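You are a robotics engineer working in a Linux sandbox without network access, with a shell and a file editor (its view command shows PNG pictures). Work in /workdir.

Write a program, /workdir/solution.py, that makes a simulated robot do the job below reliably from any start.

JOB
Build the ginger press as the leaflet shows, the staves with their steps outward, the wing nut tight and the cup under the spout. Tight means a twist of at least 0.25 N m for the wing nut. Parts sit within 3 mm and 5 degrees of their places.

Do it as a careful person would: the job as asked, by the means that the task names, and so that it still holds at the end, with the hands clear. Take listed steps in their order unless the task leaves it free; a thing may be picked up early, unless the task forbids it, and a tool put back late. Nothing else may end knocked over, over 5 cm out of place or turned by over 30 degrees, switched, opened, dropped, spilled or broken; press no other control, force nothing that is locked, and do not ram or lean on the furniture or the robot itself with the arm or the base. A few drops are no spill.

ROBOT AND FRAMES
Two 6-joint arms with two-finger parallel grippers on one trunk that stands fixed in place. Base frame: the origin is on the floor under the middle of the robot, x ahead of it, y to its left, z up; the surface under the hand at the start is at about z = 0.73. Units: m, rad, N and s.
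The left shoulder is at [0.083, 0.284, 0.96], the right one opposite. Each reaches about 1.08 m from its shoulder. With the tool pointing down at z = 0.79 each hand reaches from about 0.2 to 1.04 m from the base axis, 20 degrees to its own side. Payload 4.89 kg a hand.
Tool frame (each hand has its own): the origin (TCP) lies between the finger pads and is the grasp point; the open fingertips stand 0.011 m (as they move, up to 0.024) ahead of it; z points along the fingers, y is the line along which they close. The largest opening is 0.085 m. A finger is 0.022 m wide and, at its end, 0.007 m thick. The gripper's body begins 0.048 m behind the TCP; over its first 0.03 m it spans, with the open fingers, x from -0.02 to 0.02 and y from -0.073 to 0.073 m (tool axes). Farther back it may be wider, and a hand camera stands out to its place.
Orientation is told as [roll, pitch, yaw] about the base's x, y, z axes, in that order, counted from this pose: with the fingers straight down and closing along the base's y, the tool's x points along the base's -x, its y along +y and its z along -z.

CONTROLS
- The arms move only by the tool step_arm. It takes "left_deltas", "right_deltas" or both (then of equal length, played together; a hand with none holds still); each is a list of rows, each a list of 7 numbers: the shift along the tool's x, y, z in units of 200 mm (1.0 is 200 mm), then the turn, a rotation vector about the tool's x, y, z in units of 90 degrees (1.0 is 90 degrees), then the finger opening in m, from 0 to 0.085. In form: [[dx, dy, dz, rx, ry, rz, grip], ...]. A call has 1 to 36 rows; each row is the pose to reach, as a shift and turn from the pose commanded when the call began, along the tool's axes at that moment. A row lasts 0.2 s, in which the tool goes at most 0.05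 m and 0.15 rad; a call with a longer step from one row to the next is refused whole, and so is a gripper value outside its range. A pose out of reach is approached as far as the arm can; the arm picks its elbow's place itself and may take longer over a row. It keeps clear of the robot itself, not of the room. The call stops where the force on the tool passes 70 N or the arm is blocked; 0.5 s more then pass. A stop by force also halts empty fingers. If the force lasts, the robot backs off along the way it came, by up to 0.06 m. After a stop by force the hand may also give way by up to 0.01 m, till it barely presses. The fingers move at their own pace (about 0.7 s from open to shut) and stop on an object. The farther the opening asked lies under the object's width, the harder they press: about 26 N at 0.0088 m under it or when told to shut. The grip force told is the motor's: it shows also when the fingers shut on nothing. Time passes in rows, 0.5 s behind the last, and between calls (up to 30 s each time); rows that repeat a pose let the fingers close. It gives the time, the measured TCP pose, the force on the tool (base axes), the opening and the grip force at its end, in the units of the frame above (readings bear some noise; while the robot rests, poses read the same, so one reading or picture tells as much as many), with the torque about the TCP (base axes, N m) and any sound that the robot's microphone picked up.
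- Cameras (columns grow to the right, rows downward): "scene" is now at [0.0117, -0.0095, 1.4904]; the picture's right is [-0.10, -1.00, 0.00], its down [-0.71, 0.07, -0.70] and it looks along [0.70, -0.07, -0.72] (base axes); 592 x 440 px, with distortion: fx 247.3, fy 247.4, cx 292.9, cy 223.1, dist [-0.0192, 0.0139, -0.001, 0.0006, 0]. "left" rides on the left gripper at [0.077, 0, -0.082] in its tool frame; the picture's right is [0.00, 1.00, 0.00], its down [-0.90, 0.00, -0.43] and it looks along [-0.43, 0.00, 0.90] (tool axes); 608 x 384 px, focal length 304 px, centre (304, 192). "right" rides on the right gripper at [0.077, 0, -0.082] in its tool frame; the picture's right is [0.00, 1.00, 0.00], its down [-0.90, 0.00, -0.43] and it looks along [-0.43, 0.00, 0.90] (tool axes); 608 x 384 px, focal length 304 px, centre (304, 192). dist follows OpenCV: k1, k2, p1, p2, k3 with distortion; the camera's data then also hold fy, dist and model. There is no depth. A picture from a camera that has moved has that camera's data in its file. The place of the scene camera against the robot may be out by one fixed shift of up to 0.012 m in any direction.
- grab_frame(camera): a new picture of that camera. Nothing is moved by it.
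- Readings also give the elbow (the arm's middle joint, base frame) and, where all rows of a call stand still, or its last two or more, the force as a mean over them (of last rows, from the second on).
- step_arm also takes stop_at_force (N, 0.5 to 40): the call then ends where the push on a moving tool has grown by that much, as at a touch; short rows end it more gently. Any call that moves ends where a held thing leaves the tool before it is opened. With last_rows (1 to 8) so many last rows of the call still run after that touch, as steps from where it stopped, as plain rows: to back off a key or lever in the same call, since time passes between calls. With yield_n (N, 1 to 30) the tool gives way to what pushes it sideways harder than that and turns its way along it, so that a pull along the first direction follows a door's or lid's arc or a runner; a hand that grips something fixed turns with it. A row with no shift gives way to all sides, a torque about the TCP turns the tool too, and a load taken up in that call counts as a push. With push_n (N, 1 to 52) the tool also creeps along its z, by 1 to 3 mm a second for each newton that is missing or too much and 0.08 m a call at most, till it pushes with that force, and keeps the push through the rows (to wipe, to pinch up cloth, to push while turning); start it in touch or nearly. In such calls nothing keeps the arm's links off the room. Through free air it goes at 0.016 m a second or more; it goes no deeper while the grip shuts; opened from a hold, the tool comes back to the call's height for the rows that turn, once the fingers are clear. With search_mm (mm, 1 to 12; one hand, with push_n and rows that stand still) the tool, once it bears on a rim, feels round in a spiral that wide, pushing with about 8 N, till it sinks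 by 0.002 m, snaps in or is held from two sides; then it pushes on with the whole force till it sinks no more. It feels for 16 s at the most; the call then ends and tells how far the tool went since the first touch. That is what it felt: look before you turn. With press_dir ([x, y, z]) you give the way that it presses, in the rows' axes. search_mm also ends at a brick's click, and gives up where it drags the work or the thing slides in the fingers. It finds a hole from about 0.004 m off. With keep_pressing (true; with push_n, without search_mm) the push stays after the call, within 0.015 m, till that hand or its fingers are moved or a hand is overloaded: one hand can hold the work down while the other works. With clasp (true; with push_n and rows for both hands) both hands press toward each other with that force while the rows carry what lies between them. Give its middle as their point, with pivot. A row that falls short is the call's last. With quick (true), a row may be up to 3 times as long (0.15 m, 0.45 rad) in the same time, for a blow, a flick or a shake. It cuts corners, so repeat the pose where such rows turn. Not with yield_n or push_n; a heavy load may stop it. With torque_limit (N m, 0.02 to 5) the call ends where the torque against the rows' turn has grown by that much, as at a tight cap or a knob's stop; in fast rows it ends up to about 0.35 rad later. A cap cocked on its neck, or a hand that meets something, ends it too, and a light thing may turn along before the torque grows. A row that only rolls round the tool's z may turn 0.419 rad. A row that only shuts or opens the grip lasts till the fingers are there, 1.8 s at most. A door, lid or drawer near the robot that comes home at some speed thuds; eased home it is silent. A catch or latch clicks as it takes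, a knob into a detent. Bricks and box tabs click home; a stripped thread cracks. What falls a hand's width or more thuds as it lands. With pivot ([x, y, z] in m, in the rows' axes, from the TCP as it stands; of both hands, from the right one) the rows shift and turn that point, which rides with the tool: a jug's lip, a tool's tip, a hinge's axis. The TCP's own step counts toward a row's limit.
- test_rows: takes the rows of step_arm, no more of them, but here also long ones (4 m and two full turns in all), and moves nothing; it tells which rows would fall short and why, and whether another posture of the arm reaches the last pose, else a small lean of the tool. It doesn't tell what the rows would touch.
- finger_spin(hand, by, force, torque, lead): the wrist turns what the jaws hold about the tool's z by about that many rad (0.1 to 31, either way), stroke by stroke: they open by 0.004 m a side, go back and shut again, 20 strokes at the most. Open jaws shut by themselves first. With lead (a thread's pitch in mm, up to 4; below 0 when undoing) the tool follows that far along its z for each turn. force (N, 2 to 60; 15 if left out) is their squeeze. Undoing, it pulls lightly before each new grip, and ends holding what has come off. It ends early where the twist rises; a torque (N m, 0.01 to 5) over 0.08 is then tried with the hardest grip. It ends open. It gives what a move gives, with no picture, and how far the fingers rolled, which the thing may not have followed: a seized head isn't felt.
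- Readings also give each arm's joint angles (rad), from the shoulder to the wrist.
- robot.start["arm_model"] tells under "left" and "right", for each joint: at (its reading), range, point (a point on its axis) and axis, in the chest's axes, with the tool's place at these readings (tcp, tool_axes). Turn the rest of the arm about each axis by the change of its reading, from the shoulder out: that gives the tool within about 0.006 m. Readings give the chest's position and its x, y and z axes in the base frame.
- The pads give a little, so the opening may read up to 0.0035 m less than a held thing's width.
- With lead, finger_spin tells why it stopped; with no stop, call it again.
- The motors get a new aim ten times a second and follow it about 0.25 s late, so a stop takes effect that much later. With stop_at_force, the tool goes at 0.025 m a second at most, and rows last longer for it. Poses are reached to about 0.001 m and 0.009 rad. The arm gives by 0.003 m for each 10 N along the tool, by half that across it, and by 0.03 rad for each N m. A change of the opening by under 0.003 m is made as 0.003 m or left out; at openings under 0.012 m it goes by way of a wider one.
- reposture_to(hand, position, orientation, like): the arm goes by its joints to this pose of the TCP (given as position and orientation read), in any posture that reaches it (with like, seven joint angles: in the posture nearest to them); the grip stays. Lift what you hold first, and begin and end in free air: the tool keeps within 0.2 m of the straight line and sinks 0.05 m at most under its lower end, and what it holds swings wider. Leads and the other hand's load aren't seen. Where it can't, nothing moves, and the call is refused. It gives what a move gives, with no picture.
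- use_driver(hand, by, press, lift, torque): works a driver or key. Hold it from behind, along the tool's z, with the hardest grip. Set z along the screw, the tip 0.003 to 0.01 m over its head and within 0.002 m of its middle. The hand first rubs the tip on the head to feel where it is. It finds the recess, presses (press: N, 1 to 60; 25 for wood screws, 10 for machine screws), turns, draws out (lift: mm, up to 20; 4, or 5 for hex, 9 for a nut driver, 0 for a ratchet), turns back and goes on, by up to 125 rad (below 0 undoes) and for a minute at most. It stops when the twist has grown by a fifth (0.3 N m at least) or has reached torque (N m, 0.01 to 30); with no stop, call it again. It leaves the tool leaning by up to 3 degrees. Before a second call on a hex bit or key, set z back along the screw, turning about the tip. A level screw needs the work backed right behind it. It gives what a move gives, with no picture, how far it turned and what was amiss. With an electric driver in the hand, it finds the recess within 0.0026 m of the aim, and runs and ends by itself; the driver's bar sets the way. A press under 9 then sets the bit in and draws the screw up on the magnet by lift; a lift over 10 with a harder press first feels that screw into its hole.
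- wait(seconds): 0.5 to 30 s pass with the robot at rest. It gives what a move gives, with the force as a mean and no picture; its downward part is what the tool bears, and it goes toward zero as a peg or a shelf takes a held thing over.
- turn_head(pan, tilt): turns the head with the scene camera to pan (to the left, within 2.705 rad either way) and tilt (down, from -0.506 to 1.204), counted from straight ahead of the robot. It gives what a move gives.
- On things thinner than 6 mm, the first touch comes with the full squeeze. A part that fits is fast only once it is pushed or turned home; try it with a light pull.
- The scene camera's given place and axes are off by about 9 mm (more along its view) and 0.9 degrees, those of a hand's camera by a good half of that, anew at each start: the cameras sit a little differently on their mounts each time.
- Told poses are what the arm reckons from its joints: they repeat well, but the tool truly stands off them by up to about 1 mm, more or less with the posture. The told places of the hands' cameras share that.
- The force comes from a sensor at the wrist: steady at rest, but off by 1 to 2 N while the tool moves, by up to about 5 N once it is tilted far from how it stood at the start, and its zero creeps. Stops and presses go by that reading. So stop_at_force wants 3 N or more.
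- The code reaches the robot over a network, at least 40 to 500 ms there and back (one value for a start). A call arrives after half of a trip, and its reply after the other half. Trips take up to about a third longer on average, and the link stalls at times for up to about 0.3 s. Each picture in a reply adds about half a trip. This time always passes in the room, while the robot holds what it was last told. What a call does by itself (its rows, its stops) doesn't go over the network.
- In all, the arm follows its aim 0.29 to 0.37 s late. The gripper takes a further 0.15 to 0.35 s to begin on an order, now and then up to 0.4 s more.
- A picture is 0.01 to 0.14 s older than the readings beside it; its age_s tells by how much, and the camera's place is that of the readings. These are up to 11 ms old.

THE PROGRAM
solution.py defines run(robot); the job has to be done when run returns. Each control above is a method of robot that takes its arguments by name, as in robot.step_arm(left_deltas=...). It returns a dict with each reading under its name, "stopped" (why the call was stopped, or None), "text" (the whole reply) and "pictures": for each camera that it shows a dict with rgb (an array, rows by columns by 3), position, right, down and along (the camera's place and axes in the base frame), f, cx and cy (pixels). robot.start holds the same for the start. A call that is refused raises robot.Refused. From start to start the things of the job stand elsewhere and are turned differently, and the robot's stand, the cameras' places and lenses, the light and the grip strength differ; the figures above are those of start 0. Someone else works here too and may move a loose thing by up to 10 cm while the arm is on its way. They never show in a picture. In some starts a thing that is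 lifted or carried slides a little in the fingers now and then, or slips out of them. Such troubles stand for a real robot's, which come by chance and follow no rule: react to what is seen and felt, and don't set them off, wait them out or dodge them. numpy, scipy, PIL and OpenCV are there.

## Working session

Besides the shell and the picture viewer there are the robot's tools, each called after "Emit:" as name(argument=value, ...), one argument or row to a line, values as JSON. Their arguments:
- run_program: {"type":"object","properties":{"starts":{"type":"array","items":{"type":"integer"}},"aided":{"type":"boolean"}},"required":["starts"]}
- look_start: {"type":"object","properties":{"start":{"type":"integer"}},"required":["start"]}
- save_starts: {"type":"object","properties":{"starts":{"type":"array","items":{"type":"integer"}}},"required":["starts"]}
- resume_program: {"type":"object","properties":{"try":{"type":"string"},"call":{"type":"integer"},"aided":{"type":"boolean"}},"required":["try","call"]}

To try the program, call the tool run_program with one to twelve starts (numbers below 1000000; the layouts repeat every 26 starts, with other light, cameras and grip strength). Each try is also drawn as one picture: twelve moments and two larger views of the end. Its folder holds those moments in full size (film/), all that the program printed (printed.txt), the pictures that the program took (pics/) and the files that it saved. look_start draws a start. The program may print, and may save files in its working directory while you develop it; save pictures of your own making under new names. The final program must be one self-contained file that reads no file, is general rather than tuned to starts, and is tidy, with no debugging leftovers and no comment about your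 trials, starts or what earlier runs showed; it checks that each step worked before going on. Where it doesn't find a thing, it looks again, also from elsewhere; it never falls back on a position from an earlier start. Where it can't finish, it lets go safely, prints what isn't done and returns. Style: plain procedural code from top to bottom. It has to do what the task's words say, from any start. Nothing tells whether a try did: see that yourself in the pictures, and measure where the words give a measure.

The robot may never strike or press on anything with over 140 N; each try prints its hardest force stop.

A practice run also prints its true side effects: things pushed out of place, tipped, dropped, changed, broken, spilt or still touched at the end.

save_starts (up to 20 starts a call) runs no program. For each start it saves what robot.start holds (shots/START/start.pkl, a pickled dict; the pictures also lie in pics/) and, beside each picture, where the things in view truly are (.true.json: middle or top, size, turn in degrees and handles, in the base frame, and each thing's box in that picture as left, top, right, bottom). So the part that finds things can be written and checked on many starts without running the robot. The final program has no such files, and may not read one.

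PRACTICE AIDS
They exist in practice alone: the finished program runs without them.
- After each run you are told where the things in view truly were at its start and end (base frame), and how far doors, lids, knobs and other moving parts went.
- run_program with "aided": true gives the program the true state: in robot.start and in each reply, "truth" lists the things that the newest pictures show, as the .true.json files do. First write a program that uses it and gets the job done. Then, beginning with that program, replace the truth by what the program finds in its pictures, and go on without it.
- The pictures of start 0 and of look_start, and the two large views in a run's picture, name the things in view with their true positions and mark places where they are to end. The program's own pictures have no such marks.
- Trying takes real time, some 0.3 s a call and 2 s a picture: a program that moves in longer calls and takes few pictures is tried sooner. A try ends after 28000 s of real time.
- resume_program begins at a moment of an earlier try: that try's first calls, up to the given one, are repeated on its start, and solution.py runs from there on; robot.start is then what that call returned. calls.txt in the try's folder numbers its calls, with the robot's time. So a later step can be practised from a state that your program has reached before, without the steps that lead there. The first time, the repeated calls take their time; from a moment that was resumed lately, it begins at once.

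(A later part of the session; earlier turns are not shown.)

```bash
cd /workdir; export OMP_NUM_THREADS=1; (timeout 500 python3 dev/mock.py 020_start9 0.03 5 2>&1 | tail -8 | cut -c1-200) ; cat src/p1_geom.py src/p2a_arm.py
```

```text
020_start9 117s ['stave slipped out of the left hand', 'stave slipped out of the right hand', 'DONE 696.2'] relays 4 noobs 0 risk  sum 923 slowest route 2.4
"""Builds the ginger press: pucks, staves, hoops, plate, block, washer, wing nut, cup.

Parts are found by fitting their solid models to the hand cameras' pictures. Poses are 4x4 matrices in the base frame.
"""
from functools import lru_cache
from itertools import product

import cv2
import numpy as np
from scipy import ndimage
from scipy.spatial.transform import Rotation

UP = np.array([0.0, 0.0, 1.0])
DEG = np.pi / 180


# ---------------------------------------------------------------- poses

def frame(position=(0, 0, 0), turn=(0, 0, 0)):
    """A pose from a position and a rotation vector."""
    pose = np.eye(4)
    pose[:3, :3] = Rotation.from_rotvec(np.asarray(turn, float)).as_matrix()
    pose[:3, 3] = position
    return pose


def flat(x, y, z, yaw=0.0):
    return frame((x, y, z), (0, 0, yaw))


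def inverse(pose):
    out = np.eye(4)
    out[:3, :3] = pose[:3, :3].T
    out[:3, 3] = -pose[:3, :3].T @ pose[:3, 3]
    return out


def carry(pose, points):
    return np.asarray(points, float) @ pose[:3, :3].T + pose[:3, 3]


def shifted(pose, shift):
    out = pose.copy()
    out[:3, 3] += shift
    return out


def nudged(pose, step):
    """The pose shifted by step[:3] and turned about its own origin by step[3:], in base axes."""
    out = shifted(pose, step[:3])
    out[:3, :3] = Rotation.from_rotvec(np.asarray(step[3:], float)).as_matrix() @ pose[:3, :3]
    return out


def difference(goal, pose):
    """The step that nudges pose to goal."""
    turn = Rotation.from_matrix(goal[:3, :3] @ pose[:3, :3].T).as_rotvec()
    return np.r_[goal[:3, 3] - pose[:3, 3], turn]


def yaw_of(pose):
    return np.arctan2(pose[1, 0], pose[0, 0])


def tilt_of(pose):
    return np.arccos(np.clip(pose[2, 2], -1, 1))


def wrap(angle, period=2 * np.pi):
    return (angle + period / 2) % period - period / 2


def unit(vectors):
    return vectors / (np.linalg.norm(vectors, axis=-1, keepdims=True) + 1e-12)


def level(angle):
    return np.array([np.cos(angle), np.sin(angle), 0.0])


def norm(vector):
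    return float(np.linalg.norm(vector))


def dot(first, second):
    return (first * second).sum(-1)


# ---------------------------------------------------------------- solids

def circle(radius, x=0.0, y=0.0, sides=32):
    angles = np.arange(sides) * 2 * np.pi / sides
    radius = radius * (1 + (np.pi / sides) ** 2 / 3)
    return np.c_[x + radius * np.cos(angles), y + radius * np.sin(angles)]


def rectangle(x0, x1, y0, y1):
    return np.array([[x0, y0], [x1, y0], [x1, y1], [x0, y1]], float)


def prism(outline, z0, z1, hole=None, pose=np.eye(4), step=0.0015, sharp=True):
    """A convex outline drawn up from z0 to z1, with an optional convex hole.

    It holds its bounding planes, and points along its edges: each row is a point, its tangent, the normals of the
    two faces that meet there and whether the edge is sharp.
    """
    planes, edges = [], []
    for inner, corners in enumerate([outline] if hole is None else [outline, hole]):
        corners = np.c_[np.asarray(corners, float), np.zeros(len(corners))]
        if np.cross(corners[1] - corners[0], corners[2] - corners[1])[2] < 0:
            corners = corners[::-1]
        sides = np.roll(corners, -1, 0) - corners
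        normals = unit(np.cross(sides, UP))
        bounds = np.c_[normals, dot(normals, corners)]
        bounds = bounds if inner else np.vstack([bounds, [0, 0, 1, z1], [0, 0, -1, -z0]])
        turned = bounds[:, :3] @ pose[:3, :3].T
        planes.append(np.c_[turned, bounds[:, 3] + turned @ pose[:3, 3]])
        for k, (corner, side, normal) in enumerate(zip(corners, sides, normals)):
            count = max(1, round(norm(side) / step))
            for share in (np.arange(count) + 0.5) / count:
                for z, face in ((z0, -UP), (z1, UP)):
                    edges.append([*(corner + share * side + z * UP), *side / norm(side), *face,
                                  *(-normal if inner else normal), sharp or inner])
            count = 0 if inner else max(1, round((z1 - z0) / step))
            for share in (np.arange(count) + 0.5) / max(count, 1):
                edges.append([*(corner + (z0 + share * (z1 - z0)) * UP), *UP, *normals[k - 1], *normal,
                              normal @ normals[k - 1] < 0.9])
    edges = np.array(edges, float)
    edges[:, :12] = (edges[:, :12].reshape(-1, 3) @ pose[:3, :3].T).reshape(-1, 12)
    edges[:, :3] += pose[:3, 3]
    return dict(planes=planes, edges=edges)


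def box(x0, x1, y0, y1, z0, z1, **options):
    return prism(rectangle(x0, x1, y0, y1), z0, z1, **options)


def gap(solids, points):
    """A lower bound of each point's distance to the solids; below zero inside."""
    nearest = np.full(len(points), np.inf)
    for solid in solids:
        depth = [(points @ bounds[:, :3].T - bounds[:, 3]).max(1) for bounds in solid["planes"]]
        nearest = np.minimum(nearest, depth[0] if len(depth) == 1 else np.maximum(depth[0], -depth[1]))
    return nearest


def body(*solids):
    """Joins solids into a model: its outer edges, a thinned-out cloud of points and the box and ball round it."""
    edges = np.vstack([solid["edges"] for solid in solids])
    points = edges[np.unique(np.round(edges[:, :3] / 0.002), axis=0, return_index=True)[1], :3]
    beside = 0.0001 * (edges[:, 6:9] - edges[:, 9:12])
    outer = np.minimum(gap(solids, edges[:, :3] + beside), gap(solids, edges[:, :3] - beside)) > 0
    low, high = edges[:, :3].min(0), edges[:, :3].max(0)
    return dict(solids=solids, edges=edges[outer], points=points, low=low, high=high,
                middle=(low + high) / 2, radius=np.linalg.norm(points - (low + high) / 2, axis=1).max())


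def thing(model, pose):
    return dict(model=model, pose=pose)


def middle_of(item):
    return carry(item["pose"], item["model"]["middle"])


def first_hit(things, eye, rays, grow=0.0):
    """For each ray from eye, the multiple of it at which it enters one of the things; infinite where it enters none.

    What lies within 0.03 m of the eye is the camera's own bracket and doesn't count.
    """
    nearest = np.full(len(rays), np.inf)
    directions = unit(rays)
    least = 0.03 / (dot(rays, directions) + 1e-12)
    for item in things:
        offset, radius = middle_of(item) - eye, item["model"]["radius"] + 2 * abs(grow) + 0.001
        rows = np.flatnonzero(offset @ offset - np.maximum(directions @ offset, 0) ** 2 < radius ** 2)
        own_eye, own_rays = carry(inverse(item["pose"]), eye), rays[rows] @ item["pose"][:3, :3]
        for solid in item["model"]["solids"] if len(rows) else ():
            spans = []
            for bounds, sign in zip(solid["planes"], (1, -1)):
                slope = own_rays @ bounds[:, :3].T
                slope[np.abs(slope) < 1e-12] = 1e-12
                reach = (bounds[:, 3] + sign * grow - bounds[:, :3] @ own_eye) / slope
                spans.append((np.where(slope < 0, reach, -np.inf).max(1), np.where(slope > 0, reach, np.inf).min(1)))
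            enter, leave = spans[0]
            if len(spans) > 1:
                enter = np.where((spans[1][0] <= enter) & (enter <= spans[1][1]), spans[1][1], enter)
            nearest[rows] = np.minimum(nearest[rows], np.where((enter < leave) & (enter > least[rows]), enter, np.inf))
    return nearest


def distance(item, things, limit):
    """A lower bound of the distance between a thing and the nearest of other things, or limit if that is less."""
    middle = middle_of(item)
    for other in things:
        if norm(middle_of(other) - middle) > item["model"]["radius"] + other["model"]["radius"] + limit:
            continue
        for cloud, target in ((item, other), (other, item)):
            points = carry(inverse(target["pose"]) @ cloud["pose"], cloud["model"]["points"])
            margin = max(limit, 0)
            points = points[np.all((points > target["model"]["low"] - margin) & (points < target["model"]["high"] + margin), 1)]
            if len(points):
                limit = min(limit, gap(target["model"]["solids"], points).min())
    return limit


# ---------------------------------------------------------------- the robot

HANDS = {"left": 1, "right": -1}
OTHER = {"left": "right", "right": "left"}
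POINTING_DOWN = np.diag([-1.0, 1.0, -1.0])
FULL_OPENING = 0.085
UPPER_ARM, FOREARM, WRIST_LINK, WRIST_OFFSET, HAND_LENGTH = 0.425, 0.392, 0.1, 0.134, 0.242
ROLL_LIMIT = 2.95
CAMERA_AT = np.array([0.077, 0.0, -0.082])
CAMERA_TILT = 25.55 * DEG
CAMERA_ALONG = np.array([-np.sin(CAMERA_TILT), 0.0, np.cos(CAMERA_TILT)])


def shoulder(hand):
    return np.array([0.06, 0.42 * HANDS[hand], 0.96])


def bearing(hand, point):
    return np.arctan2(point[1] - shoulder(hand)[1], point[0] - shoulder(hand)[0])


def posture(hand, poses):
    """The arm at one or many tool poses: its spare reach, the wrist's roll and the places and axes of its links."""
    axis = poses[..., :3, 2]
    wrist = poses[..., :3, 3] - HAND_LENGTH * axis - shoulder(hand)
    offset = np.minimum(1, WRIST_OFFSET / np.hypot(wrist[..., 0], wrist[..., 1]))
    heading = np.arctan2(wrist[..., 1], wrist[..., 0]) + HANDS[hand] * np.arcsin(offset)
    ahead = np.stack([np.cos(heading), np.sin(heading), 0 * heading], -1)
    link = unit(dot(axis, ahead)[..., None] * UP - axis[..., 2:] * ahead)
    side = np.cross(link, axis)
    knuckle = wrist - WRIST_LINK * link
    forearm_end = dot(knuckle, ahead)[..., None] * ahead + knuckle[..., 2:] * UP
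    return dict(spare=UPPER_ARM + FOREARM - np.linalg.norm(forearm_end, axis=-1), ahead=ahead, link=link, side=side,
                wrist=wrist, knuckle=knuckle, forearm_end=forearm_end,
                roll=np.arctan2(-dot(poses[..., :3, 0], side), -dot(poses[..., :3, 0], link)))


def reachable(hand, poses, spare=0.004):
    arm = posture(hand, poses)
    return (arm["spare"] > spare) & (arm["spare"] < 0.55) & (np.abs(arm["roll"]) < ROLL_LIMIT)


def arm_balls(hand, pose):
    """Centres and radii of balls that cover the wrist and the forearm."""
    arm = posture(hand, pose)
    end = arm["forearm_end"]
    along = min(UPPER_ARM, (UPPER_ARM ** 2 - FOREARM ** 2 + norm(end) ** 2) / (2 * norm(end)))
    rise = unit(end) @ arm["ahead"] * UP - unit(end)[2] * arm["ahead"]
    elbow = along * unit(end) + np.sqrt(UPPER_ARM ** 2 - along ** 2) * rise
    links = [(arm["wrist"] + 0.09 * pose[:3, 2], arm["wrist"] - 0.025 * pose[:3, 2], 5, 0.046),
             (arm["wrist"], arm["knuckle"] - 0.025 * arm["link"], 5, 0.046),
             (arm["knuckle"], end + 0.025 * unit(end - arm["knuckle"]), 6, 0.048), (end, elbow, 12, 0.052)]
    centres = np.vstack([np.linspace(first, last, count) for first, last, count, _ in links]) + shoulder(hand)
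    return centres, np.concatenate([np.full(count, radius) for _, _, count, radius in links])


def fingertip(width):
    """How far the fingertips stand ahead of the TCP at this opening."""
    return np.sqrt(0.0571 ** 2 - (width / 2 - 0.0055) ** 2) - 0.0325


@lru_cache(maxsize=None)
def gripper(millimetres):
    """The gripper with its camera at this opening, as a body in the tool's frame."""
    inner, tip = millimetres / 2000, fingertip(millimetres / 1000)
    finger = [(0.011, rectangle(inner, inner + 0.007, tip - 0.037, tip)),
              (0.011, [(inner + 0.002, tip - 0.006), (inner + 0.0115, tip - 0.006), (inner + 0.028, tip - 0.042),
                       (inner + 0.002, tip - 0.042)]),
              (0.0135, [(inner + 0.004, tip - 0.035), (inner + 0.024, tip - 0.035), (inner + 0.033, tip - 0.043),
                        (inner + 0.033, tip - 0.053), (inner + 0.004, tip - 0.053)]),
              (0.0135, [(inner + 0.02, tip - 0.046), (inner + 0.033, tip - 0.046),
                        (0.064 + 0.2 * inner, -0.058 - 0.5 * inner), (0.064 + 0.2 * inner, -0.092), (0.03, -0.092)]),
              (0.0195, [(inner + 0.001, tip - 0.037), (inner + 0.014, tip - 0.037), (inner + 0.014, tip - 0.05),
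                        (0.02, -0.088), (0.006, -0.088)])]
    across = np.eye(4)[:, [1, 2, 0, 3]]
    fingers = [prism(np.multiply(outline, (side, 1)), -half, half, pose=across, step=0.003)
               for half, outline in finger for side in (1, -1)]
    return body(*fingers, box(-0.02, 0.02, -0.022, 0.022, -0.1, -0.048, step=0.01),
                prism(circle(0.04, sides=12), -0.16, -0.08, step=0.01),
                box(0.062, 0.1, -0.023, 0.023, -0.12, -0.084, step=0.01),
                box(-0.057, 0.07, -0.02, 0.02, -0.135, -0.084, step=0.01))


def hand_at(pose, opening):
    return thing(gripper(round(opening * 1000)), pose)


def leaning(position, yaw, lean=0.0):
    """A tool pose turned by yaw, its fingers pointing lean away from straight down and from the camera's side."""
    pose = flat(*position, yaw) @ frame(turn=(0, -lean, 0))
    pose[:3, :3] = pose[:3, :3] @ POINTING_DOWN
    return pose


def looking(target, heading, slant, roll, distance):
    """The tool pose whose camera looks at target along heading, slant away from straight down."""
    pose = leaning(target, heading, slant - CAMERA_TILT) @ frame(turn=roll * CAMERA_ALONG)
    return pose @ frame(-CAMERA_AT - distance * CAMERA_ALONG)


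def between(hand, start, goal, stride, swing):
    """Poses from start to goal on a straight line, with the wrist rolling the way that its joint allows."""
    rolls = [posture(hand, pose)["roll"] for pose in (start, goal)]
    step = difference(goal, start)
    if abs(rolls[1] - rolls[0]) < 1.0:
        count = int(max(norm(step[:3]) / stride, norm(step[3:]) / swing)) + 1
        return [nudged(start, step * k / count) for k in range(1, count + 1)]
    count = int(max(norm(step[:3]) / stride, (abs(rolls[1] - rolls[0]) + 2 * norm(step[:3])
                                              + 2 * norm(goal[:3, 2] - start[:3, 2])) / swing)) + 1
    poses = []
    for share in np.arange(1, count + 1) / count:
        pose = shifted(start, step[:3] * share)
        pose[:3, 2] = unit(start[:3, 2] * (1 - share) + goal[:3, 2] * share)
        arm, roll = posture(hand, pose), rolls[0] + (rolls[1] - rolls[0]) * share
        pose[:3, 0] = -np.cos(roll) * arm["link"] - np.sin(roll) * arm["side"]
        pose[:3, 1] = np.cross(pose[:3, 2], pose[:3, 0])
        poses.append(pose)
    return poses
```

```bash
cd /workdir; cat src/p2b_parts.py src/p3_fit.py
```

```text
# ---------------------------------------------------------------- the press and its parts

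# The press's frame lies at the middle of the slotted disc's top, with the spout along its -y.
TABLE_BELOW_DISC = 0.080
SLOT_CIRCLE, SLOT_DEPTH, DISC_RADIUS = 0.038, 0.014, 0.0505
SPINDLE_TOP, NUT_START, NUT_HOME = 0.1095, 0.1063, 0.0955
CUP_REST = np.array([0.0, -0.0993, -0.072])
SPINDLE = body(prism(circle(0.0057, sides=16), 0, SPINDLE_TOP))
PRESS = body(box(-0.07, 0.07, -0.135, 0.075, -0.08, -0.072, step=0.006),
             prism(circle(0.034, sides=12), -0.072, -0.02, step=0.006),
             prism(circle(0.066), -0.02, -0.003, step=0.006), prism(circle(DISC_RADIUS), -0.003, 0, step=0.006),
             box(-0.012, 0.012, -0.087, -0.06, -0.018, -0.006, step=0.003),
             *[box(0.0255, 0.029, -0.0075, 0.0075, 0, 0.004, pose=flat(*CUP_REST, angle * DEG), step=0.006)
               for angle in range(0, 181, 30)])
RACK = body(box(-0.052, 0.052, -0.108, 0.108, 0, 0.0195, step=0.003))
RACK_HOLES = [flat(x, 0.042 * row, 0.005) for x in (-0.0275, 0.0275) for row in range(-2, 3)]
RACK_COLOUR = (46, 22, 0.25)
LEAFLET = body(box(0, 0.003, -0.212, 0.212, 0, 0.298, pose=frame(turn=(0, 26 * DEG, 0)), step=0.006))
TABLE = body(box(-1, 1, -1.2, 1.2, -0.05, 0, step=3))
# Parts are looked for this far to each side of the press; the arms keep off what stands beyond the table's ends.
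HALF_TABLE = 0.63
BOUND = body(box(-1, 1, 0.8, 1.2, 0, 1.5, step=3))


def ring(outer, inner, z0, z1, sharp=True):
    return prism(circle(outer), z0, z1, circle(inner, sides=16), step=0.002, sharp=sharp)


def stave(**options):
    return [box(-0.0055, 0.0055, -0.00825, 0.00825, 0, 0.058, **options),
            box(-0.0055, 0.0011, -0.00825, 0.00825, 0.058, 0.078, **options)]


def wing(side):
    outline = np.array([(0.010, 0.003), (0.0287, 0.012), (0.0285, 0.029), (0.019, 0.030), (0.010, 0.019)])
    return prism(outline * (side, 1), -0.0035, 0.0035, pose=frame(turn=(np.pi / 2, 0, 0)))


def rests(model, *turns):
    """Ways to lie on a level top: the model turned by these (roll, pitch) angles in degrees, round its middle."""
    poses = []
    for turn in turns:
        pose = frame(turn=Rotation.from_euler("xy", turn, degrees=True).as_rotvec()) @ frame(-model["middle"])
        poses.append(shifted(pose, -UP * carry(pose, model["edges"][:, :3])[:, 2].min()))
    return poses


def kind(solids, colour, turns, grips, *ways, tipped=()):
    """A kind of part.

    colour: hue, its tolerance and the least saturation. turns: in how many turns about its axis it is the same
    (ROUND for any). grips: point, closing direction, width and cost of each place to hold it. ways: other ways to lie.
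    tipped: ways to set it down from which it falls upright.
    """
    model = body(*solids)
    return dict(model=model, colour=colour, turns=turns, grips=grips, rests=rests(model, (0, 0), *ways),
                tipped=rests(model, *tipped))


def across(width, heights, x=0.0, y=0.0, axis=(0, 1, 0), cost=0.0):
    """Grips at several heights, the best first."""
    return [((x, y, z), axis, width, cost + 0.35 * rank) for rank, z in enumerate(heights)]


def by_faces(height, cost):
    """The grip on the underside and the top, for a part that doesn't stand on them."""
    return [((0, 0, height / 2), (0, 0, 1), height, cost)]


def off_centre(width, z, axis, offsets, cost):
    """Grips beside the part's axis, with which leaning fingers stay clear of the table when it lies on its side."""
    return [((offset * axis[1], offset * axis[0], z), axis, width, cost + 150 * abs(offset)) for offset in offsets]


def hoop(outer, inner, ear):
    solids = [prism(circle(outer, sides=48), 0, 0.014, circle(inner, sides=48), step=0.003),
              box(outer - 0.002, ear, -0.0045, 0.0045, 0, 0.014), box(-ear, 0.002 - outer, -0.0045, 0.0045, 0, 0.014)]
    grips = across(0.009, (0.006, 0.009), ear - 0.004) + across(0.009, (0.006, 0.009), ear - 0.007)
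    for angle in np.arange(30, 151, 15) * DEG:
        outward = level(angle)
        grips.append((outward * (outer + inner - 0.002) / 2 + 0.008 * UP, outward, 0.0067, 0.6))
    return kind(solids, None, 2, grips)


ROUND, ALONG_X = 24, (1, 0, 0)
STAVE_HEAD = (0.066, 0.069, 0.072, 0.075)
KINDS = {
    "puck": kind([ring(0.0262, 0.008, 0, 0.0198, False), ring(0.028, 0.009, 0.0022, 0.0176, False)], (75, 11, 0.2), ROUND,
                 across(0.0575, (0.008, 0.011)) + across(0.0575, (0.014,), cost=1.8) + by_faces(0.0198, 1.5),
                 (90, 0), tipped=[(45, 0)]),
    "stave": kind(stave(), (54, 16, 0.24), 1,
                  across(0.0165, STAVE_HEAD, -0.0022) + across(0.0066, STAVE_HEAD, -0.0022, axis=ALONG_X)
                  + off_centre(0.0165, 0.042, (0, 1, 0), (0, 0.003, -0.003), 1.5)
                  + off_centre(0.011, 0.042, ALONG_X, (0, 0.003, -0.003), 1.5)
                  + across(0.0165, (0.05, 0.034, 0.024, 0.01), cost=2.0) + across(0.011, (0.05, 0.034, 0.024, 0.01), axis=ALONG_X, cost=2.0)
                  + by_faces(0.078, 3.0), (90, 0), (-90, 0), (0, 90), (0, -90)),
    "wide hoop": hoop(0.0503, 0.0457, 0.067),
    "narrow hoop": hoop(0.0456, 0.0409, 0.062),
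    "plate": kind([ring(0.0304, 0.0064, 0, 0.011), ring(0.017, 0.0064, 0.011, 0.0275)], (56, 12, 0.25), ROUND,
                  across(0.034, (0.019, 0.022, 0.0245)) + across(0.0608, (0.0055, 0.008), cost=0.5) + by_faces(0.0275, 2.0),
                  (180, 0), (129, 0), tipped=[(35, 0), (58, 0)]),
    "block": kind([box(-0.025, 0.025, -0.014, 0.014, 0, 0.016, hole=circle(0.0065, sides=16))], (38, 14, 0.22), 2,
                  across(0.028, (0.007, 0.01, 0.012)) + across(0.05, (0.007, 0.01, 0.012), axis=ALONG_X, cost=0.3)
                  + by_faces(0.016, 1.5), (90, 0), (0, 90), tipped=[(40, 0)]),
    "washer": kind([ring(0.014, 0.0066, 0, 0.011)], (67, 14, 0.3), ROUND,
                   across(0.028, (0.0055, 0.007, 0.0085)) + by_faces(0.011, 1.5), (90, 0), tipped=[(45, 0)]),
    "wing nut": kind([ring(0.012, 0.006, 0, 0.02), wing(1), wing(-1)], (2, 14, 0.45), 2,
                     across(0.024, (0.012, 0.015)) + across(0.0574, (0.019, 0.023), axis=ALONG_X, cost=0.2)
                     + off_centre(0.0574, 0.016, ALONG_X, (0.003, -0.003), 0.4)
                     + by_faces(0.022, 1.5), (90, 0), (180, 0)),
    "cup": kind([ring(0.024, 0.0224, 0.0015, 0.0433, False), prism(circle(0.023), 0, 0.0015)], (-29, 16, 0.2), ROUND,
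                across(0.048, (0.026, 0.033)) + by_faces(0.044, 2.0), (90, 0), (180, 0), tipped=[(30, 0)]),
}
REVERSIBLE = ("puck", "wide hoop", "narrow hoop", "block", "washer")


def turned_over(name, pose):
    """The pose with the part's top and underside swapped."""
    middle = KINDS[name]["model"]["middle"]
    return pose @ frame(middle, (np.pi, 0, 0)) @ frame(-middle)


def top_up(name, pose):
    """The pose, turned over if it is upside down and the part is the same either way."""
    return turned_over(name, pose) if name in REVERSIBLE and pose[2, 2] < 0 else pose


def part(name, pose):
    """A part's record. Its state is lost, loose, held, placed or fitted."""
    return dict(name=name, model=KINDS[name]["model"], pose=pose, state="loose")


@lru_cache(maxsize=None)
def filling(name):
    """Points spread through the part, counted from its middle."""
    model = KINDS[name]["model"]
    points = np.random.default_rng(0).uniform(model["low"], model["high"], (4000, 3))
    return points[gap(model["solids"], points) < 0][:250] - model["middle"]


@lru_cache(maxsize=None)
def lookalikes(name):
    """The different quarter turns about its middle after which the part fills much the same space."""
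    model, swaps = KINDS[name]["model"], [np.eye(4)]

    def share(swap):
        return np.mean(gap(model["solids"], carry(swap, filling(name) + model["middle"])) < 0.0005)

    for turn in Rotation.create_group("O").as_rotvec():
        swap = frame(model["middle"], turn) @ frame(-model["middle"])
        if share(swap) > 0.45 and all(share(inverse(other) @ swap) < 0.98 for other in swaps):
            swaps.append(swap)
    return swaps


# ---------------------------------------------------------------- fitting models to pictures

def camera_of(picture):
    camera = frame(picture["position"])
    camera[:3, :3] = Rotation.from_matrix(np.c_[picture["right"], picture["down"], picture["along"]]).as_matrix()
    return camera


def project(view, points):
    local = carry(inverse(view["camera"]), points)
    return local[:, :2] / np.maximum(local[:, 2:], 1e-3) * view["f"] + view["centre"]


def rays_through(view, pixels):
    pixels = np.atleast_2d(pixels)
    return np.c_[(pixels - view["centre"]) / view["f"], np.ones(len(pixels))] @ view["camera"][:3, :3].T


def on_level(view, pixels, z):
    """Where the pixels' rays meet the height z."""
    eye, rays = view["camera"][:3, 3], rays_through(view, pixels)
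    return eye + rays * ((z - eye[2]) / np.minimum(rays[:, 2], -1e-3))[:, None]


def sample(image, pixels):
    grid = np.asarray(pixels, np.float32).reshape(len(pixels), -1, 2)
    values = cv2.remap(image, grid[..., 0], grid[..., 1], cv2.INTER_LINEAR, borderMode=cv2.BORDER_REPLICATE)
    return values.reshape(np.shape(pixels)[:-1] + image.shape[2:])


def in_sight(view, points, blockers):
    """Which of the points lie in the picture with nothing in front of them."""
    eye, pixels = view["camera"][:3, 3], project(view, points)
    height, width = view["rgb"].shape[:2]
    inside = np.all((pixels > 5) & (pixels < [width - 6, height - 6]), axis=1)
    inside &= (points - eye) @ view["camera"][:3, 2] > 0.03
    return inside & (first_hit(view["hands"], eye, points - eye, 0.001) > 0.98) & (
        first_hit(blockers, eye, points - eye, 0.0005) > 0.985)


def picture_normals(view, points, tangents):
    along = unit(project(view, points + 1e-4 * tangents) - project(view, points))
    return np.c_[-along[:, 1], along[:, 0]]


def find_edges(image, pixels, normals, reach, falling=False):
    """The offset along each normal of the best edge within reach pixels, and a weight from 0 to 1 for its contrast."""
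    offsets = np.arange(-round(2 * reach) - 3, round(2 * reach) + 4) / 2
    lines = pixels[:, None] + offsets[None, :, None] * normals[:, None]
    across = np.c_[-normals[:, 1], normals[:, 0]][:, None]
    profile = sum(sample(image, lines + k * across) for k in (-1, 0, 1)).reshape(len(pixels), len(offsets), -1) / 3
    change, offsets = (profile[:, 2:] - profile[:, :-2]) / (profile.mean(1, keepdims=True) + 0.08), offsets[1:-1]
    slope = np.maximum(-change[..., 0], 0) if falling else np.sqrt((change ** 2).mean(2))
    best = 1 + np.argmax(slope[:, 1:-1] * np.exp(-0.5 * (offsets[1:-1] / reach) ** 2), axis=1)
    before, peak, after = (slope[np.arange(len(pixels)), best + k] for k in (-1, 0, 1))
    true_peak = (peak >= before) & (peak >= after)
    fine = 0.25 * (before - after) / np.minimum(before - 2 * peak + after, -1e-6)
    return offsets[best] + fine * true_peak, np.clip(peak / 0.1 - 0.5, 0, 1) * true_peak


def solve(misfit, weights, spread, start, scale):
    """Robust least squares: the parameters that make misfit small, with a prior of the given spread round zero."""
    x = np.array(start, float)
    errors = misfit(x)
    slopes = np.array([(misfit(x + 1e-6 * axis) - errors) / 1e-6 for axis in np.eye(len(x))]).T
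    prior = np.diag((2 * scale / np.asarray(spread, float)) ** 2)
    for _ in range(6):
        errors = misfit(x)
        weighted = slopes.T * (weights / (1 + (errors / scale) ** 2))
        x = x - np.linalg.solve(weighted @ slopes + prior, weighted @ errors + prior @ x)
    return x


def colour_mask(view, colour):
    """How much each pixel has this colour, from 0 to 1, with the greys of the picture taken as neutral."""
    if "hue" not in view:
        rgb = cv2.GaussianBlur(view["rgb"], (0, 0), 0.8)
        dull = (np.ptp(rgb, axis=2) < 0.3 * rgb.max(2)) & (rgb.max(2) > 0.5 * np.percentile(rgb, 80))
        rgb = rgb / np.median(rgb[dull] if dull.any() else rgb.reshape(-1, 3), 0)
        warm, yellow = rgb[..., 0] - rgb[..., 1], rgb[..., 1] - rgb[..., 2]
        view.update(hue=np.arctan2(yellow, warm) / DEG, saturation=np.hypot(warm, yellow) / (rgb.mean(2) + 0.25))
    hue, tolerance, least = colour
    return np.float32(np.clip((tolerance - np.abs(wrap(view["hue"] - hue, 360))) / 6 + 0.5, 0, 1)
                      * np.clip(2 * view["saturation"] / least - 1.2, 0, 1))


def visible_edges(view, item, blockers):
    """The thing's edge points in plain sight: their rows, pixels, normals in the picture and which lie on its outline.

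    On the outline the normal points away from the thing.
    """
    edges, pose, eye = item["model"]["edges"], item["pose"], view["camera"][:3, 3]
    towards = unit(carry(inverse(pose), eye) - edges[:, :3])
    first, second = dot(edges[:, 6:9], towards), dot(edges[:, 9:12], towards)
    rows = np.flatnonzero((first * second < 0) | ((np.minimum(first, second) > 0.12) & (edges[:, 12] > 0)))
    points = carry(pose, edges[rows, :3])
    seen = (first_hit([item], eye, points - eye, -0.0002) > 0.999) & in_sight(view, points, blockers)
    rows, points = rows[seen], points[seen]
    pixels, normals = project(view, points), picture_normals(view, points, edges[rows, 3:6] @ pose[:3, :3].T)
    behind, ahead = (np.isfinite(first_hit([item], eye, rays_through(view, pixels + way * normals))) for way in (-1.5, 1.5))
    normals[ahead & ~behind] *= -1
    return rows, pixels, normals, ahead != behind


def match_edges(view, item, reach, blockers, mask=None):
    """Pairs the thing's edge points with edges in the picture: the points, their targets, normals and weights.

    With a mask of the thing's colour only its outline is paired, with the mask's border.
    """
    rows, pixels, normals, outline = visible_edges(view, item, blockers)
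    if mask is not None:
        rows, pixels, normals, outline = rows[outline], pixels[outline], normals[outline], outline[outline]
    if not len(rows):
        return np.zeros((0, 3)), pixels, normals, np.zeros(0)
    offsets, weights = find_edges(view["light"] if mask is None else mask, pixels, normals, reach, mask is not None)
    return item["model"]["edges"][rows, :3], pixels + offsets[:, None] * normals, normals, weights * np.where(outline, 1, 0.6)


def fit_pose(views, item, blockers, spread, colour=None, axes=None, reaches=(7, 4, 2.5, 1.5)):
    """Fits the thing's pose to the pictures. Gives the thing at that pose and the share of its edges that were found.

    spread tells how far it may plausibly be shifted and turned, in the given axes (by default upright, at its middle).
    """
    axes = frame(middle_of(item)) if axes is None else axes
    inside = inverse(axes) @ item["pose"]
    masks = [colour and colour_mask(view, colour) for view in views]
    nearness = [max(1.0, 0.22 / norm(middle_of(item) - view["camera"][:3, 3])) for view in views]

    def posed(x):
        return dict(item, pose=axes @ frame(x[:3], x[3:]) @ inside)

    def misfit(x):
        pose = posed(x)["pose"]
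        return np.concatenate([dot(project(view, carry(pose, points)) - targets, normals) / near
                               for view, near, (points, targets, normals, _) in zip(views, nearness, matches)])

    x, share = np.zeros(6), 0.0
    for reach in reaches:
        matches = [match_edges(view, posed(x), reach * near, blockers, mask if reach > 3 else None)
                   for view, near, mask in zip(views, nearness, masks)]
        weights = np.concatenate([match[3] for match in matches])
        if len(weights) < 12:
            return item, 0.0
        x = solve(misfit, weights, spread, x, max(0.4, reach / 4))
        share = np.mean(np.minimum(weights / 0.6, 1) * (np.abs(misfit(x)) < 0.7))
    return posed(x), float(share)


def window(view, item, blockers, mask):
    """Rays round the thing's place, the mask's values there, and how far each ray gets before something else hides it."""
    eye, middle = view["camera"][:3, 3], middle_of(item)
    size = 1.3 * item["model"]["radius"] * view["f"] / max((middle - eye) @ view["camera"][:3, 2], 0.04)
    pixels = project(view, middle[None]) + size * np.mgrid[-1:1:36j, -1:1:36j].reshape(2, -1).T
    rays = rays_through(view, pixels)
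    hidden = np.minimum(first_hit(view["hands"], eye, rays, 0.002), first_hit(blockers, eye, rays, 0.002))
    hidden[np.any((pixels < 0) | (pixels > np.array(mask.shape[::-1]) - 1), axis=1)] = 0
    return rays, sample(mask, pixels), hidden


def overlap(view, item, rays, values, hidden):
    """How well the thing's outline and the coloured patch agree, from 0 to 1, and the share of the thing in sight."""
    depth = first_hit([item], view["camera"][:3, 3], rays)
    seen = depth < hidden + 0.003
    stray = values[np.isinf(depth) & np.isinf(hidden)].sum()
    return values[seen].sum() / (seen.sum() + stray + 1), seen.sum() / (np.isfinite(depth).sum() + 1)


def evidence(views, item, blockers, colour):
    """The overlap over several pictures, each counted by how much of the thing it shows."""
    scores = np.array([overlap(view, item, *window(view, item, blockers, colour_mask(view, colour))) for view in views])
    return float(scores[:, 0] @ scores[:, 1] ** 2 / ((scores[:, 1] ** 2).sum() + 0.05))
```

```bash
cd /workdir; cat src/p4_move.py src/p5_press.py
```

```text
# ---------------------------------------------------------------- moving

class Setback(Exception):
    """A step went wrong in a way that a fresh look and another try may put right."""


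class Unfinished(Exception):
    """The job can't be finished."""


def note(job, reply):
    """Takes the readings of a reply over."""
    job["reply"] = reply
    for hand in HANDS:
        pose = frame(reply[hand + "_position"] + job["offset"][hand])
        pose[:3, :3] = Rotation.from_euler("xyz", reply[hand + "_orientation"]).as_matrix() @ POINTING_DOWN
        job["tool"][hand] = pose
        job["width"][hand] = reply[hand + "_grip_width"]
        lag = difference(pose, job["aim"].get(hand, pose))
        if hand not in job["aim"] or norm(lag[:3]) > 0.0025 or norm(lag[3:]) > 0.02:
            job["aim"][hand] = pose
    return reply


def check_loads(job):
    """Raises a setback if a part has slipped out of a hand."""
    for hand, item in job["load"].items():
        shut = job["width"][hand] < job["grip"][hand] + 0.0015
        if item is not None and ("left the tool" in (job["reply"]["stopped"] or "") or shut):
            job["load"][hand], job["shaken"] = None, True
            item.update(state="lost", pose=job["tool"][hand] @ item["in hand"])
            raise Setback("the %s slipped out of the %s hand" % (item["name"], hand))


def play(job, hand, poses, **options):
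    """Sends the poses as rows, in as few calls as it may. Returns why the arm stopped early, if it did."""
    poses = list(poses)
    while poses:
        start, rows = inverse(job["aim"][hand]), []
        for pose in poses[:36]:
            step = difference(start @ pose, np.eye(4))
            if rows and norm(step[3:]) > 2.7:
                break
            rows.append([*(step[:3] / 0.2), *(step[3:] / (np.pi / 2)), job["grip"][hand]])
        reply = job["robot"].step_arm(**{hand + "_deltas": rows}, **options)
        goal, poses = poses[len(rows) - 1], poses[len(rows):]
        job["aim"][hand], job["last grip"][hand] = goal, job["grip"][hand]
        note(job, reply)
        if reply["stopped"]:
            job["aim"][hand] = job["tool"][hand]
        elif "out of reach" in reply["text"] and norm(job["tool"][hand][:3, 3] - goal[:3, 3]) > 0.004:
            job["out of reach"][hand].append(goal)
        check_loads(job)
        if reply["stopped"]:
            return reply["stopped"]
    return None


def move(job, hand, goal, stride=0.02, swing=0.08, **options):
    """A straight move, at most stride metres and swing radians a row."""
    return play(job, hand, between(hand, job["aim"][hand], goal, stride, swing), **options)


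def back_out(job, hand):
    """Draws the hand back from a narrow place along the way that it came."""
    while job["way out"][hand]:
        stopped = move(job, hand, job["way out"][hand][-1], stride=0.01)
        job["way out"][hand].pop()
        if stopped:
            raise Setback(stopped)


def set_grip(job, hand, opening):
    job["grip"][hand] = float(np.clip(opening, 0, FULL_OPENING))
    play(job, hand, [job["aim"][hand]] * 2)
    for _ in range(3):
        before = job["width"][hand]
        note(job, job["robot"].wait(seconds=0.5))
        if abs(job["width"][hand] - before) < 0.0004:
            break
    return job["width"][hand]


def force_on(job, hand):
    return np.array(note(job, job["robot"].wait(seconds=0.5))[hand + "_mean force"])


def room(job, *without):
    """All known things that stand or lie somewhere, but for the given ones."""
    things = list(job["fixtures"].values()) + [part for part in job["parts"] if part["state"] not in ("lost", "held")]
    return [item for item in things if not any(item is other for other in without)]


def arm_is_clear(hand, pose, things, margin=0.006):
    centres, radii = arm_balls(hand, pose)
    for item in things:
        near = np.linalg.norm(centres - middle_of(item), axis=1) < radii + margin + item["model"]["radius"]
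        if near.any():
            local = carry(inverse(item["pose"]), centres[near])
            if (gap(item["model"]["solids"], local) < radii[near] + margin).any():
                return False
    return True


def arms_are_apart(hand, pose, opening, other_pose, other_opening, margin=0.03):
    own, other = hand_at(pose, opening), hand_at(other_pose, other_opening)
    (centres, radii), (other_centres, other_radii) = arm_balls(hand, pose), arm_balls(OTHER[hand], other_pose)
    if (np.linalg.norm(centres[:, None] - other_centres, axis=2) < radii[:, None] + other_radii + margin + 0.01).any():
        return False
    return (distance(own, [other], margin) >= margin and arm_is_clear(hand, pose, [other], margin)
            and arm_is_clear(OTHER[hand], other_pose, [own], margin))


def headroom(job, hand, pose, things, limit):
    """How far the hand and its load stay from the things at this pose, up to limit."""
    load = job["load"][hand]
    limit = distance(hand_at(pose, job["width"][hand]), things, limit)
    if load is not None:
        return distance(thing(load["model"], pose @ load["in hand"]), things, limit)
    if abs(job["grip"][hand] - job["width"][hand]) > 0.002:
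        return distance(hand_at(pose, job["grip"][hand]), things, limit)
    return limit


def raised(hand, pose, z):
    """The pose lifted to the height z, and drawn toward the shoulder as far as the reach demands."""
    pose = shifted(pose, UP * max(0, z - pose[2, 3]))
    for _ in range(20):
        if posture(hand, pose)["spare"] < 0.012:
            pose = shifted(pose, -0.01 * posture(hand, pose)["ahead"])
    return pose


def waypoint_choices(hand, start, goal):
    """Lists of waypoints between two poses, the shortest first."""
    top = max(start[2, 3], goal[2, 3])
    yield []
    yield [raised(hand, start, start[2, 3] + 0.055)]
    for z in (top, top + 0.04, top + 0.09, top + 0.16):
        yield from ([raised(hand, start, z)], [raised(hand, goal, z)], [raised(hand, start, z), raised(hand, goal, z)])
    drawn_back = [pose @ frame((0, 0, -0.05)) for pose in (start, goal)]
    for z in (0, top + 0.06, top + 0.14):
        middle = [raised(hand, pose, z) for pose in drawn_back]
        yield from ([middle[0]], [middle[1]], [drawn_back[0], *middle, drawn_back[1]])
    for z in (top + 0.05, top + 0.15):
        for x, y, yaw in ((0.66, 0.27, 0), (0.66, 0.27, 90), (0.66, 0.27, -90), (0.8, 0.48, 0), (0.55, 0.0, 0)):
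            near = leaning((x, y * HANDS[hand], z), yaw * DEG)
            yield from ([near], [raised(hand, start, z), near, raised(hand, goal, z)])


def inland(job, x):
    """How far this x lies behind the table's front edge."""
    return x - job["press"][0, 3] + job["room in front"]


def underside(pose, item):
    """The height of the held part's lowest point when the tool is at this pose."""
    return carry(pose @ item["in hand"], item["model"]["points"][::4])[:, 2].min()


def low_waypoints(start, goal, item):
    """Lists of waypoints on which the held part stays low, comes up beside the goal and reaches it from there."""
    for lift, aside in product((0, 0.04), (0, 0.06)):
        first = shifted(start, UP * lift)
        rise = min(underside(first, item) - underside(goal, item), lift)
        for radius, angle, bend, higher in product((0.09, 0.13, 0.17), range(0, 360, 30), (0, 70, -70), (0, 0.02)):
            beside = shifted(goal, radius * level(angle * DEG) + UP * rise)
            above = shifted(goal, 0.5 * radius * level((angle + bend) * DEG) + UP * max(rise, higher))
            yield [first, shifted(first, (aside, 0, 0)), beside, above]


def drop_risk(job, stops, item):
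    """What it would cost to lose the part on the way through these poses: most from high up near the table's edge."""
    spots = np.array([(inland(job, pose[0, 3]), pose[1, 3], underside(pose, item) - job["table z"]) for pose in stops])
    behind_edge, _, height = np.linspace(spots[:-1], spots[1:], 7).T
    chance = np.exp(-np.maximum(behind_edge, 0) / (0.03 + 0.35 * np.abs(height))) + 0.5 * height
    return chance.mean(1) @ np.linalg.norm(np.diff(spots, axis=0), axis=1)


def find_route(job, hand, goal):
    """The rows of a free way to goal, with as wide a berth as can be had; None if there is none."""
    start, other, things, load = job["aim"][hand], OTHER[hand], room(job), job["load"][hand]
    ends = [(pose[:3, 3], headroom(job, hand, pose, things, 0.03)) for pose in (start, goal)]
    routes = [[start, *waypoints, goal] for waypoints in waypoint_choices(hand, start, goal)]
    if load is not None:
        routes += [[start, *waypoints, goal] for waypoints in low_waypoints(start, goal, load)]
        routes.sort(key=lambda stops: drop_risk(job, stops, load))

    def apart(pose, berth):
        return arms_are_apart(hand, pose, job["width"][hand], job["tool"][other], job["width"][other], berth + 0.008)

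    def free(pose, berth):
        need = min([berth] + [min(0.7 * spare, spare - 0.001) + 6 * berth * norm(pose[:3, 3] - at) for at, spare in ends])
        return (headroom(job, hand, pose, things, need) >= need and arm_is_clear(hand, pose, things, 0.0)
                and apart(pose, berth))

    for berth in (0.02, 0.007):
        known = {}
        for stops in routes if apart(goal, berth) else ():
            legs = {first.tobytes() + last.tobytes(): (first, last)
                    for first, last in zip(stops, stops[1:]) if norm(difference(first, last)) > 1e-6}
            for key, leg in legs.items():
                if key not in known and all(known.get(each, True) for each in legs):
                    poses = between(hand, *leg, 0.012, 0.06)
                    known[key] = (reachable(hand, np.array(poses), 0.001).all()
                                  and all(free(pose, berth) for pose in poses[::-5] + poses))
            if all(known.get(key) for key in legs):
                return [pose for leg in legs.values() for pose in between(hand, *leg, 0.035, 0.13) + [leg[1]]]
    return None


def parked(hand):
    return leaning((0.56, 0.5 * HANDS[hand], 1.02), 0.0)


def try_going(job, hand, goal):
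    """Takes the hand to goal through free air. Tells whether there was a way."""
    rows = find_route(job, hand, goal)
    stopped = rows and play(job, hand, rows)
    if stopped:
        raise Setback(stopped)
    return rows is not None


def park(job, hand):
    """Takes the hand out of the way if it can, with its fingers as they were last set."""
    wanted, job["grip"][hand] = job["grip"][hand], job["last grip"][hand]
    try_going(job, hand, parked(hand))
    job["grip"][hand] = wanted


def go(job, hand, goal):
    """Takes the hand to goal through free air, after parking the other hand, or both, if need be."""
    for to_park in ([], [OTHER[hand]], [hand, OTHER[hand]]):
        for side in to_park:
            park(job, side)
        if try_going(job, hand, goal):
            return
    raise Setback("no free way for the %s hand" % hand)


def make_room(job, hand, poses, opening):
    """Parks the other hand if it is near any of these poses of this hand."""
    other = OTHER[hand]
    if not all(arms_are_apart(hand, pose, opening, job["tool"][other], job["width"][other], 0.022) for pose in poses):
        go(job, other, parked(other))


# ---------------------------------------------------------------- finding the press, calibrating the cameras

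def take_view(job, hand):
    picture = job["robot"].grab_frame(camera=hand)["pictures"][hand]
    rgb = picture["rgb"].astype(np.float32)
    told = shifted(camera_of(picture), job["offset"][hand])
    return dict(hand=hand, told=told, camera=told @ job["mount"][hand], rgb=rgb,
                told_f=picture["f"], f=picture["f"] * job["zoom"][hand],
                centre=np.array([picture["cx"], picture["cy"]]) - 0.5,
                light=(rgb / max(np.percentile(rgb, 70), 1)) ** 2.2,
                hands=[hand_at(job["tool"][side], job["width"][side]) for side in HANDS])


def viewpoint(job, hand, target, heading, slant, roll, reach, suits=lambda pose: True):
    """The free tool pose nearest to the wished-for look at target that has it in plain sight; None if there is none."""
    changes = np.mgrid[-7:9, -2:4, -4:5, 0:4].reshape(4, -1).T
    changes = changes[np.argsort(np.abs(changes) @ (1.0, 0.8, 0.7, 0.75), kind="stable")]
    things = room(job)
    blockers = [item for item in things if gap(item["model"]["solids"], carry(inverse(item["pose"]), [target]))[0] > 0.008]
    for turn, more_slant, more_roll, more_reach in changes * (22.5 * DEG, 10 * DEG, 35 * DEG, 0.03):
        if not -0.01 < slant + more_slant < 76 * DEG:
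            continue
        pose = looking(target, heading + turn, slant + more_slant, roll + more_roll, reach + more_reach)
        eye = carry(pose, CAMERA_AT)
        if (reachable(hand, pose, 0.012) and -pose[2, 2] > 0.35 and first_hit(blockers, eye, (target - eye)[None])[0] > 1
                and headroom(job, hand, pose, things, 0.02) >= 0.02 and arm_is_clear(hand, pose, things, 0.02)
                and suits(pose)):
            return pose
    return None


def scene_from_above(picture, z, xs, ys):
    """The scene picture as a map of the level z, with the table's grey made white."""
    lens = np.array([[picture["f"], 0, picture["cx"] - 0.5], [0, picture.get("fy", picture["f"]), picture["cy"] - 0.5],
                     [0, 0, 1]])
    grid = np.stack(np.meshgrid(xs, ys, [z], indexing="ij"), -1).reshape(-1, 3)
    pixels = cv2.projectPoints(carry(inverse(camera_of(picture)), grid), np.zeros(3), np.zeros(3), lens,
                               np.array(picture.get("dist", np.zeros(5)), float))[0]
    top = sample(picture["rgb"].astype(np.float32), pixels.reshape(len(xs), len(ys), 2))
    return top / np.median(top.reshape(-1, 3), 0)


def spot_press(picture, table_z):
    """The press's rough pose from the scene picture, by the red tray round the grey disc; None if it doesn't show."""
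    xs, ys = np.arange(0.5, 1.15, 0.002), np.arange(-0.5, 0.5, 0.002)

    def redness(z):
        top = scene_from_above(picture, z, xs, ys)
        return np.clip((top[..., 0] - top[..., 1:].max(2)) / (top.max(2) + 0.1) * 2 - 0.3, 0, 1)

    radius = np.hypot(*np.mgrid[-35:36, -35:36]) * 0.002
    tray, disc = (radius > 0.053) & (radius < 0.065), radius < 0.048
    score = cv2.filter2D(redness(table_z + TABLE_BELOW_DISC), -1, tray / tray.sum() - disc / disc.sum())
    row, column = np.unravel_index(score.argmax(), score.shape)
    if score.max() < 0.3:
        return None
    base, tail = redness(table_z + 0.006), np.mgrid[-0.066:0.067:0.006, -0.131:-0.07:0.006, 0:1].reshape(3, -1).T
    poses = [flat(xs[row], ys[column], table_z + TABLE_BELOW_DISC, yaw) for yaw in np.arange(-180, 180, 3) * DEG]
    return max(poses, key=lambda pose: sample(base, ((carry(pose, tail)[:, :2] - (xs[0], ys[0])) / 0.002)[:, ::-1]).mean())


def slot_pose(number):
    return flat(0, 0, 0, 36 * DEG * number) @ flat(SLOT_CIRCLE, 0, 0)


def disc_edges():
    """Points on the rims of the disc and its slots, each with a tangent that has the bright disc on its left."""
    rows = []
    for number in range(10):
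        slot = slot_pose(number)
        for share in (-0.55, -0.18, 0.18, 0.55):
            for side in (1, -1):
                rows.append([*carry(slot, (side * 0.006, share * 0.00875, 0)), *(-side * slot[:3, 1])])
                rows.append([*carry(slot, (share * 0.006, side * 0.00875, 0)), *(side * slot[:3, 0])])
    for angle in np.arange(80) * 4.5 * DEG:
        rows.append([DISC_RADIUS * np.cos(angle), DISC_RADIUS * np.sin(angle), 0, -np.sin(angle), np.cos(angle), 0])
    return np.array(rows)


DISC_EDGES = disc_edges()


def locate_disc(view, press):
    """The picture's best match for the slotted disc near where press puts it, as the pixels of DISC_EDGES."""
    bright, best = cv2.GaussianBlur(np.sqrt(view["rgb"][..., 1]), (0, 0), 1.2), (-np.inf, None)
    for yaw in np.arange(-12, 13, 4) * DEG:
        pose = press @ flat(0, 0, 0, yaw)
        points = carry(pose, DISC_EDGES[:, :3])
        pixels, normals = project(view, points), picture_normals(view, points, DISC_EDGES[:, 3:] @ pose[:3, :3].T)
        middle = np.round(pixels.mean(0))
        for scale in (0.9, 0.95, 1.0, 1.05, 1.1):
            kernel, spots = np.zeros((241, 241), np.float32), (pixels - middle) * scale
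            for side in (1, -1):
                cells = np.clip(np.round(spots + 120 - side * 1.7 * normals).astype(int), 0, 240)
                np.add.at(kernel, (cells[:, 1], cells[:, 0]), side)
            _, score, _, spot = cv2.minMaxLoc(cv2.filter2D(bright, -1, kernel))
            best = max(best, (score, spots + spot), key=lambda entry: entry[0])
    return best[1]


def match_disc(view, press, reach, blockers):
    """Pairs the disc's edge points with edges in the picture: the points, their targets, normals and weights."""
    points = carry(press, DISC_EDGES[:, :3])
    pixels, normals = project(view, points), picture_normals(view, points, DISC_EDGES[:, 3:] @ press[:3, :3].T)
    offsets, weights = find_edges(view["light"][..., 1], pixels, normals, reach, falling=True)
    return DISC_EDGES[:, :3], pixels + offsets[:, None] * normals, normals, weights * in_sight(view, points, blockers)


def remounted(view, mount, zoom):
    return dict(view, camera=view["told"] @ mount, f=view["told_f"] * zoom)


def fit_mount(views, press):
    """Fits the press's pose and one camera's mounting and zoom to its pictures; gives each one's share of edges found."""
    def unpack(x):
        return press @ flat(*x[:4]), [remounted(view, frame(x[4:7], x[7:10]), 1 + x[10]) for view in views]

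    def rough_misfit(x):
        pose, turned = unpack(x)
        return np.concatenate([(project(view, carry(pose, DISC_EDGES[:, :3])) - view["disc"]).ravel() for view in turned])

    def misfit(x):
        pose, turned = unpack(x)
        return np.concatenate([dot(project(view, carry(pose, points)) - targets, normals)
                               for view, (points, targets, normals, _) in zip(turned, matches)])

    spread, x = [0.05, 0.05, 0.01, 0.2, 0.004, 0.004, 0.008, 0.01, 0.01, 0.01, 0.004], np.zeros(11)
    for scale in (10, 3, 1.5):
        x = solve(rough_misfit, 0.02, spread, x, scale)
    for reach in (4, 3, 2, 2):
        pose, turned = unpack(x)
        matches = [match_disc(view, pose, reach, [thing(SPINDLE, pose)]) for view in turned]
        weights = np.concatenate([match[3] for match in matches])
        x = solve(misfit, weights, spread, x, reach / 5)
    found = (weights * (np.abs(misfit(x)) < 0.8)).reshape(len(views), -1).mean(1)
    return unpack(x)[0], frame(x[4:7], x[7:10]), 1 + x[10], found


def set_press(job, pose):
    job["press"], job["table z"] = pose, pose[2, 3] - TABLE_BELOW_DISC
    foot = flat(*pose[:2, 3], job["table z"])
    job["fixtures"].update(press=thing(PRESS, pose), spindle=thing(SPINDLE, pose), table=thing(TABLE, foot),
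                           left_bound=thing(BOUND, foot), right_bound=thing(BOUND, foot @ flat(0, 0, 0, np.pi)))


def room_in_front(picture, press):
    """How far the table's front edge lies from the press, by the step in brightness between the top and the floor."""
    ahead = np.arange(0.15, 0.45, 0.004)
    top = scene_from_above(picture, press[2, 3] - TABLE_BELOW_DISC, press[0, 3] - ahead, np.arange(-0.3, 0.3, 0.01))
    shades = np.median(top.mean(2), axis=1)
    return ahead[np.argmax(shades[:-4] - shades[4:])]


def find_press(job):
    """Spots the press with the scene camera; if it doesn't show, parks the hands and turns the head."""
    robot, picture = job["robot"], job["robot"].start["pictures"]["scene"]
    press = spot_press(picture, job["table z"])
    for pan in (0.0, 0.3, -0.3):
        if press is None:
            for hand in HANDS:
                go(job, hand, parked(hand))
            note(job, robot.turn_head(pan=pan, tilt=0.75))
            picture = robot.grab_frame(camera="scene")["pictures"]["scene"]
            press = spot_press(picture, job["table z"])
    if press is None:
        raise Setback("the press's base wasn't found")
    set_press(job, press)
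    job["room in front"] = room_in_front(picture, press)


def calibrate(job, hand, first):
    """Looks at the disc from several sides, to learn where the press stands and how this hand's camera is mounted.

    The first hand sets the press's pose; the second one's readings are shifted to agree with it.
    """
    views, press, side = [], job["press"], HANDS[hand]
    for turn, slant, roll, aside in ((0, 25, 0, 0), (-60, 45, -20, 0.14), (0, 25, 90, 0), (60, 50, 20, -0.14), (0, 10, -80, 0),
                                     (0, 45, 0, 0), (30, 25, 45, 0), (-30, 25, -45, 0)):
        heading = bearing(hand, press[:3, 3]) + turn * DEG * side
        target = carry(flat(*press[:3, 3], heading), (0, aside * side, 0))
        pose = viewpoint(job, hand, target, heading, slant * DEG, roll * DEG * side, 0.24)
        if pose is None:
            continue
        go(job, hand, pose)
        view = take_view(job, hand)
        views.append(dict(view, disc=locate_disc(view, press)))
        press, job["mount"][hand], job["zoom"][hand], found = fit_mount(views, job["press"])
        if (found > 0.5).sum() >= 5:
            if first:
                set_press(job, press)
            else:
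                job["offset"][hand] = job["press"][:3, 3] - press[:3, 3]
                job["aim"][hand] = shifted(job["aim"][hand], job["offset"][hand])
                note(job, job["reply"])
            return
    raise Setback("the %s camera didn't make the slotted disc out" % hand)
```

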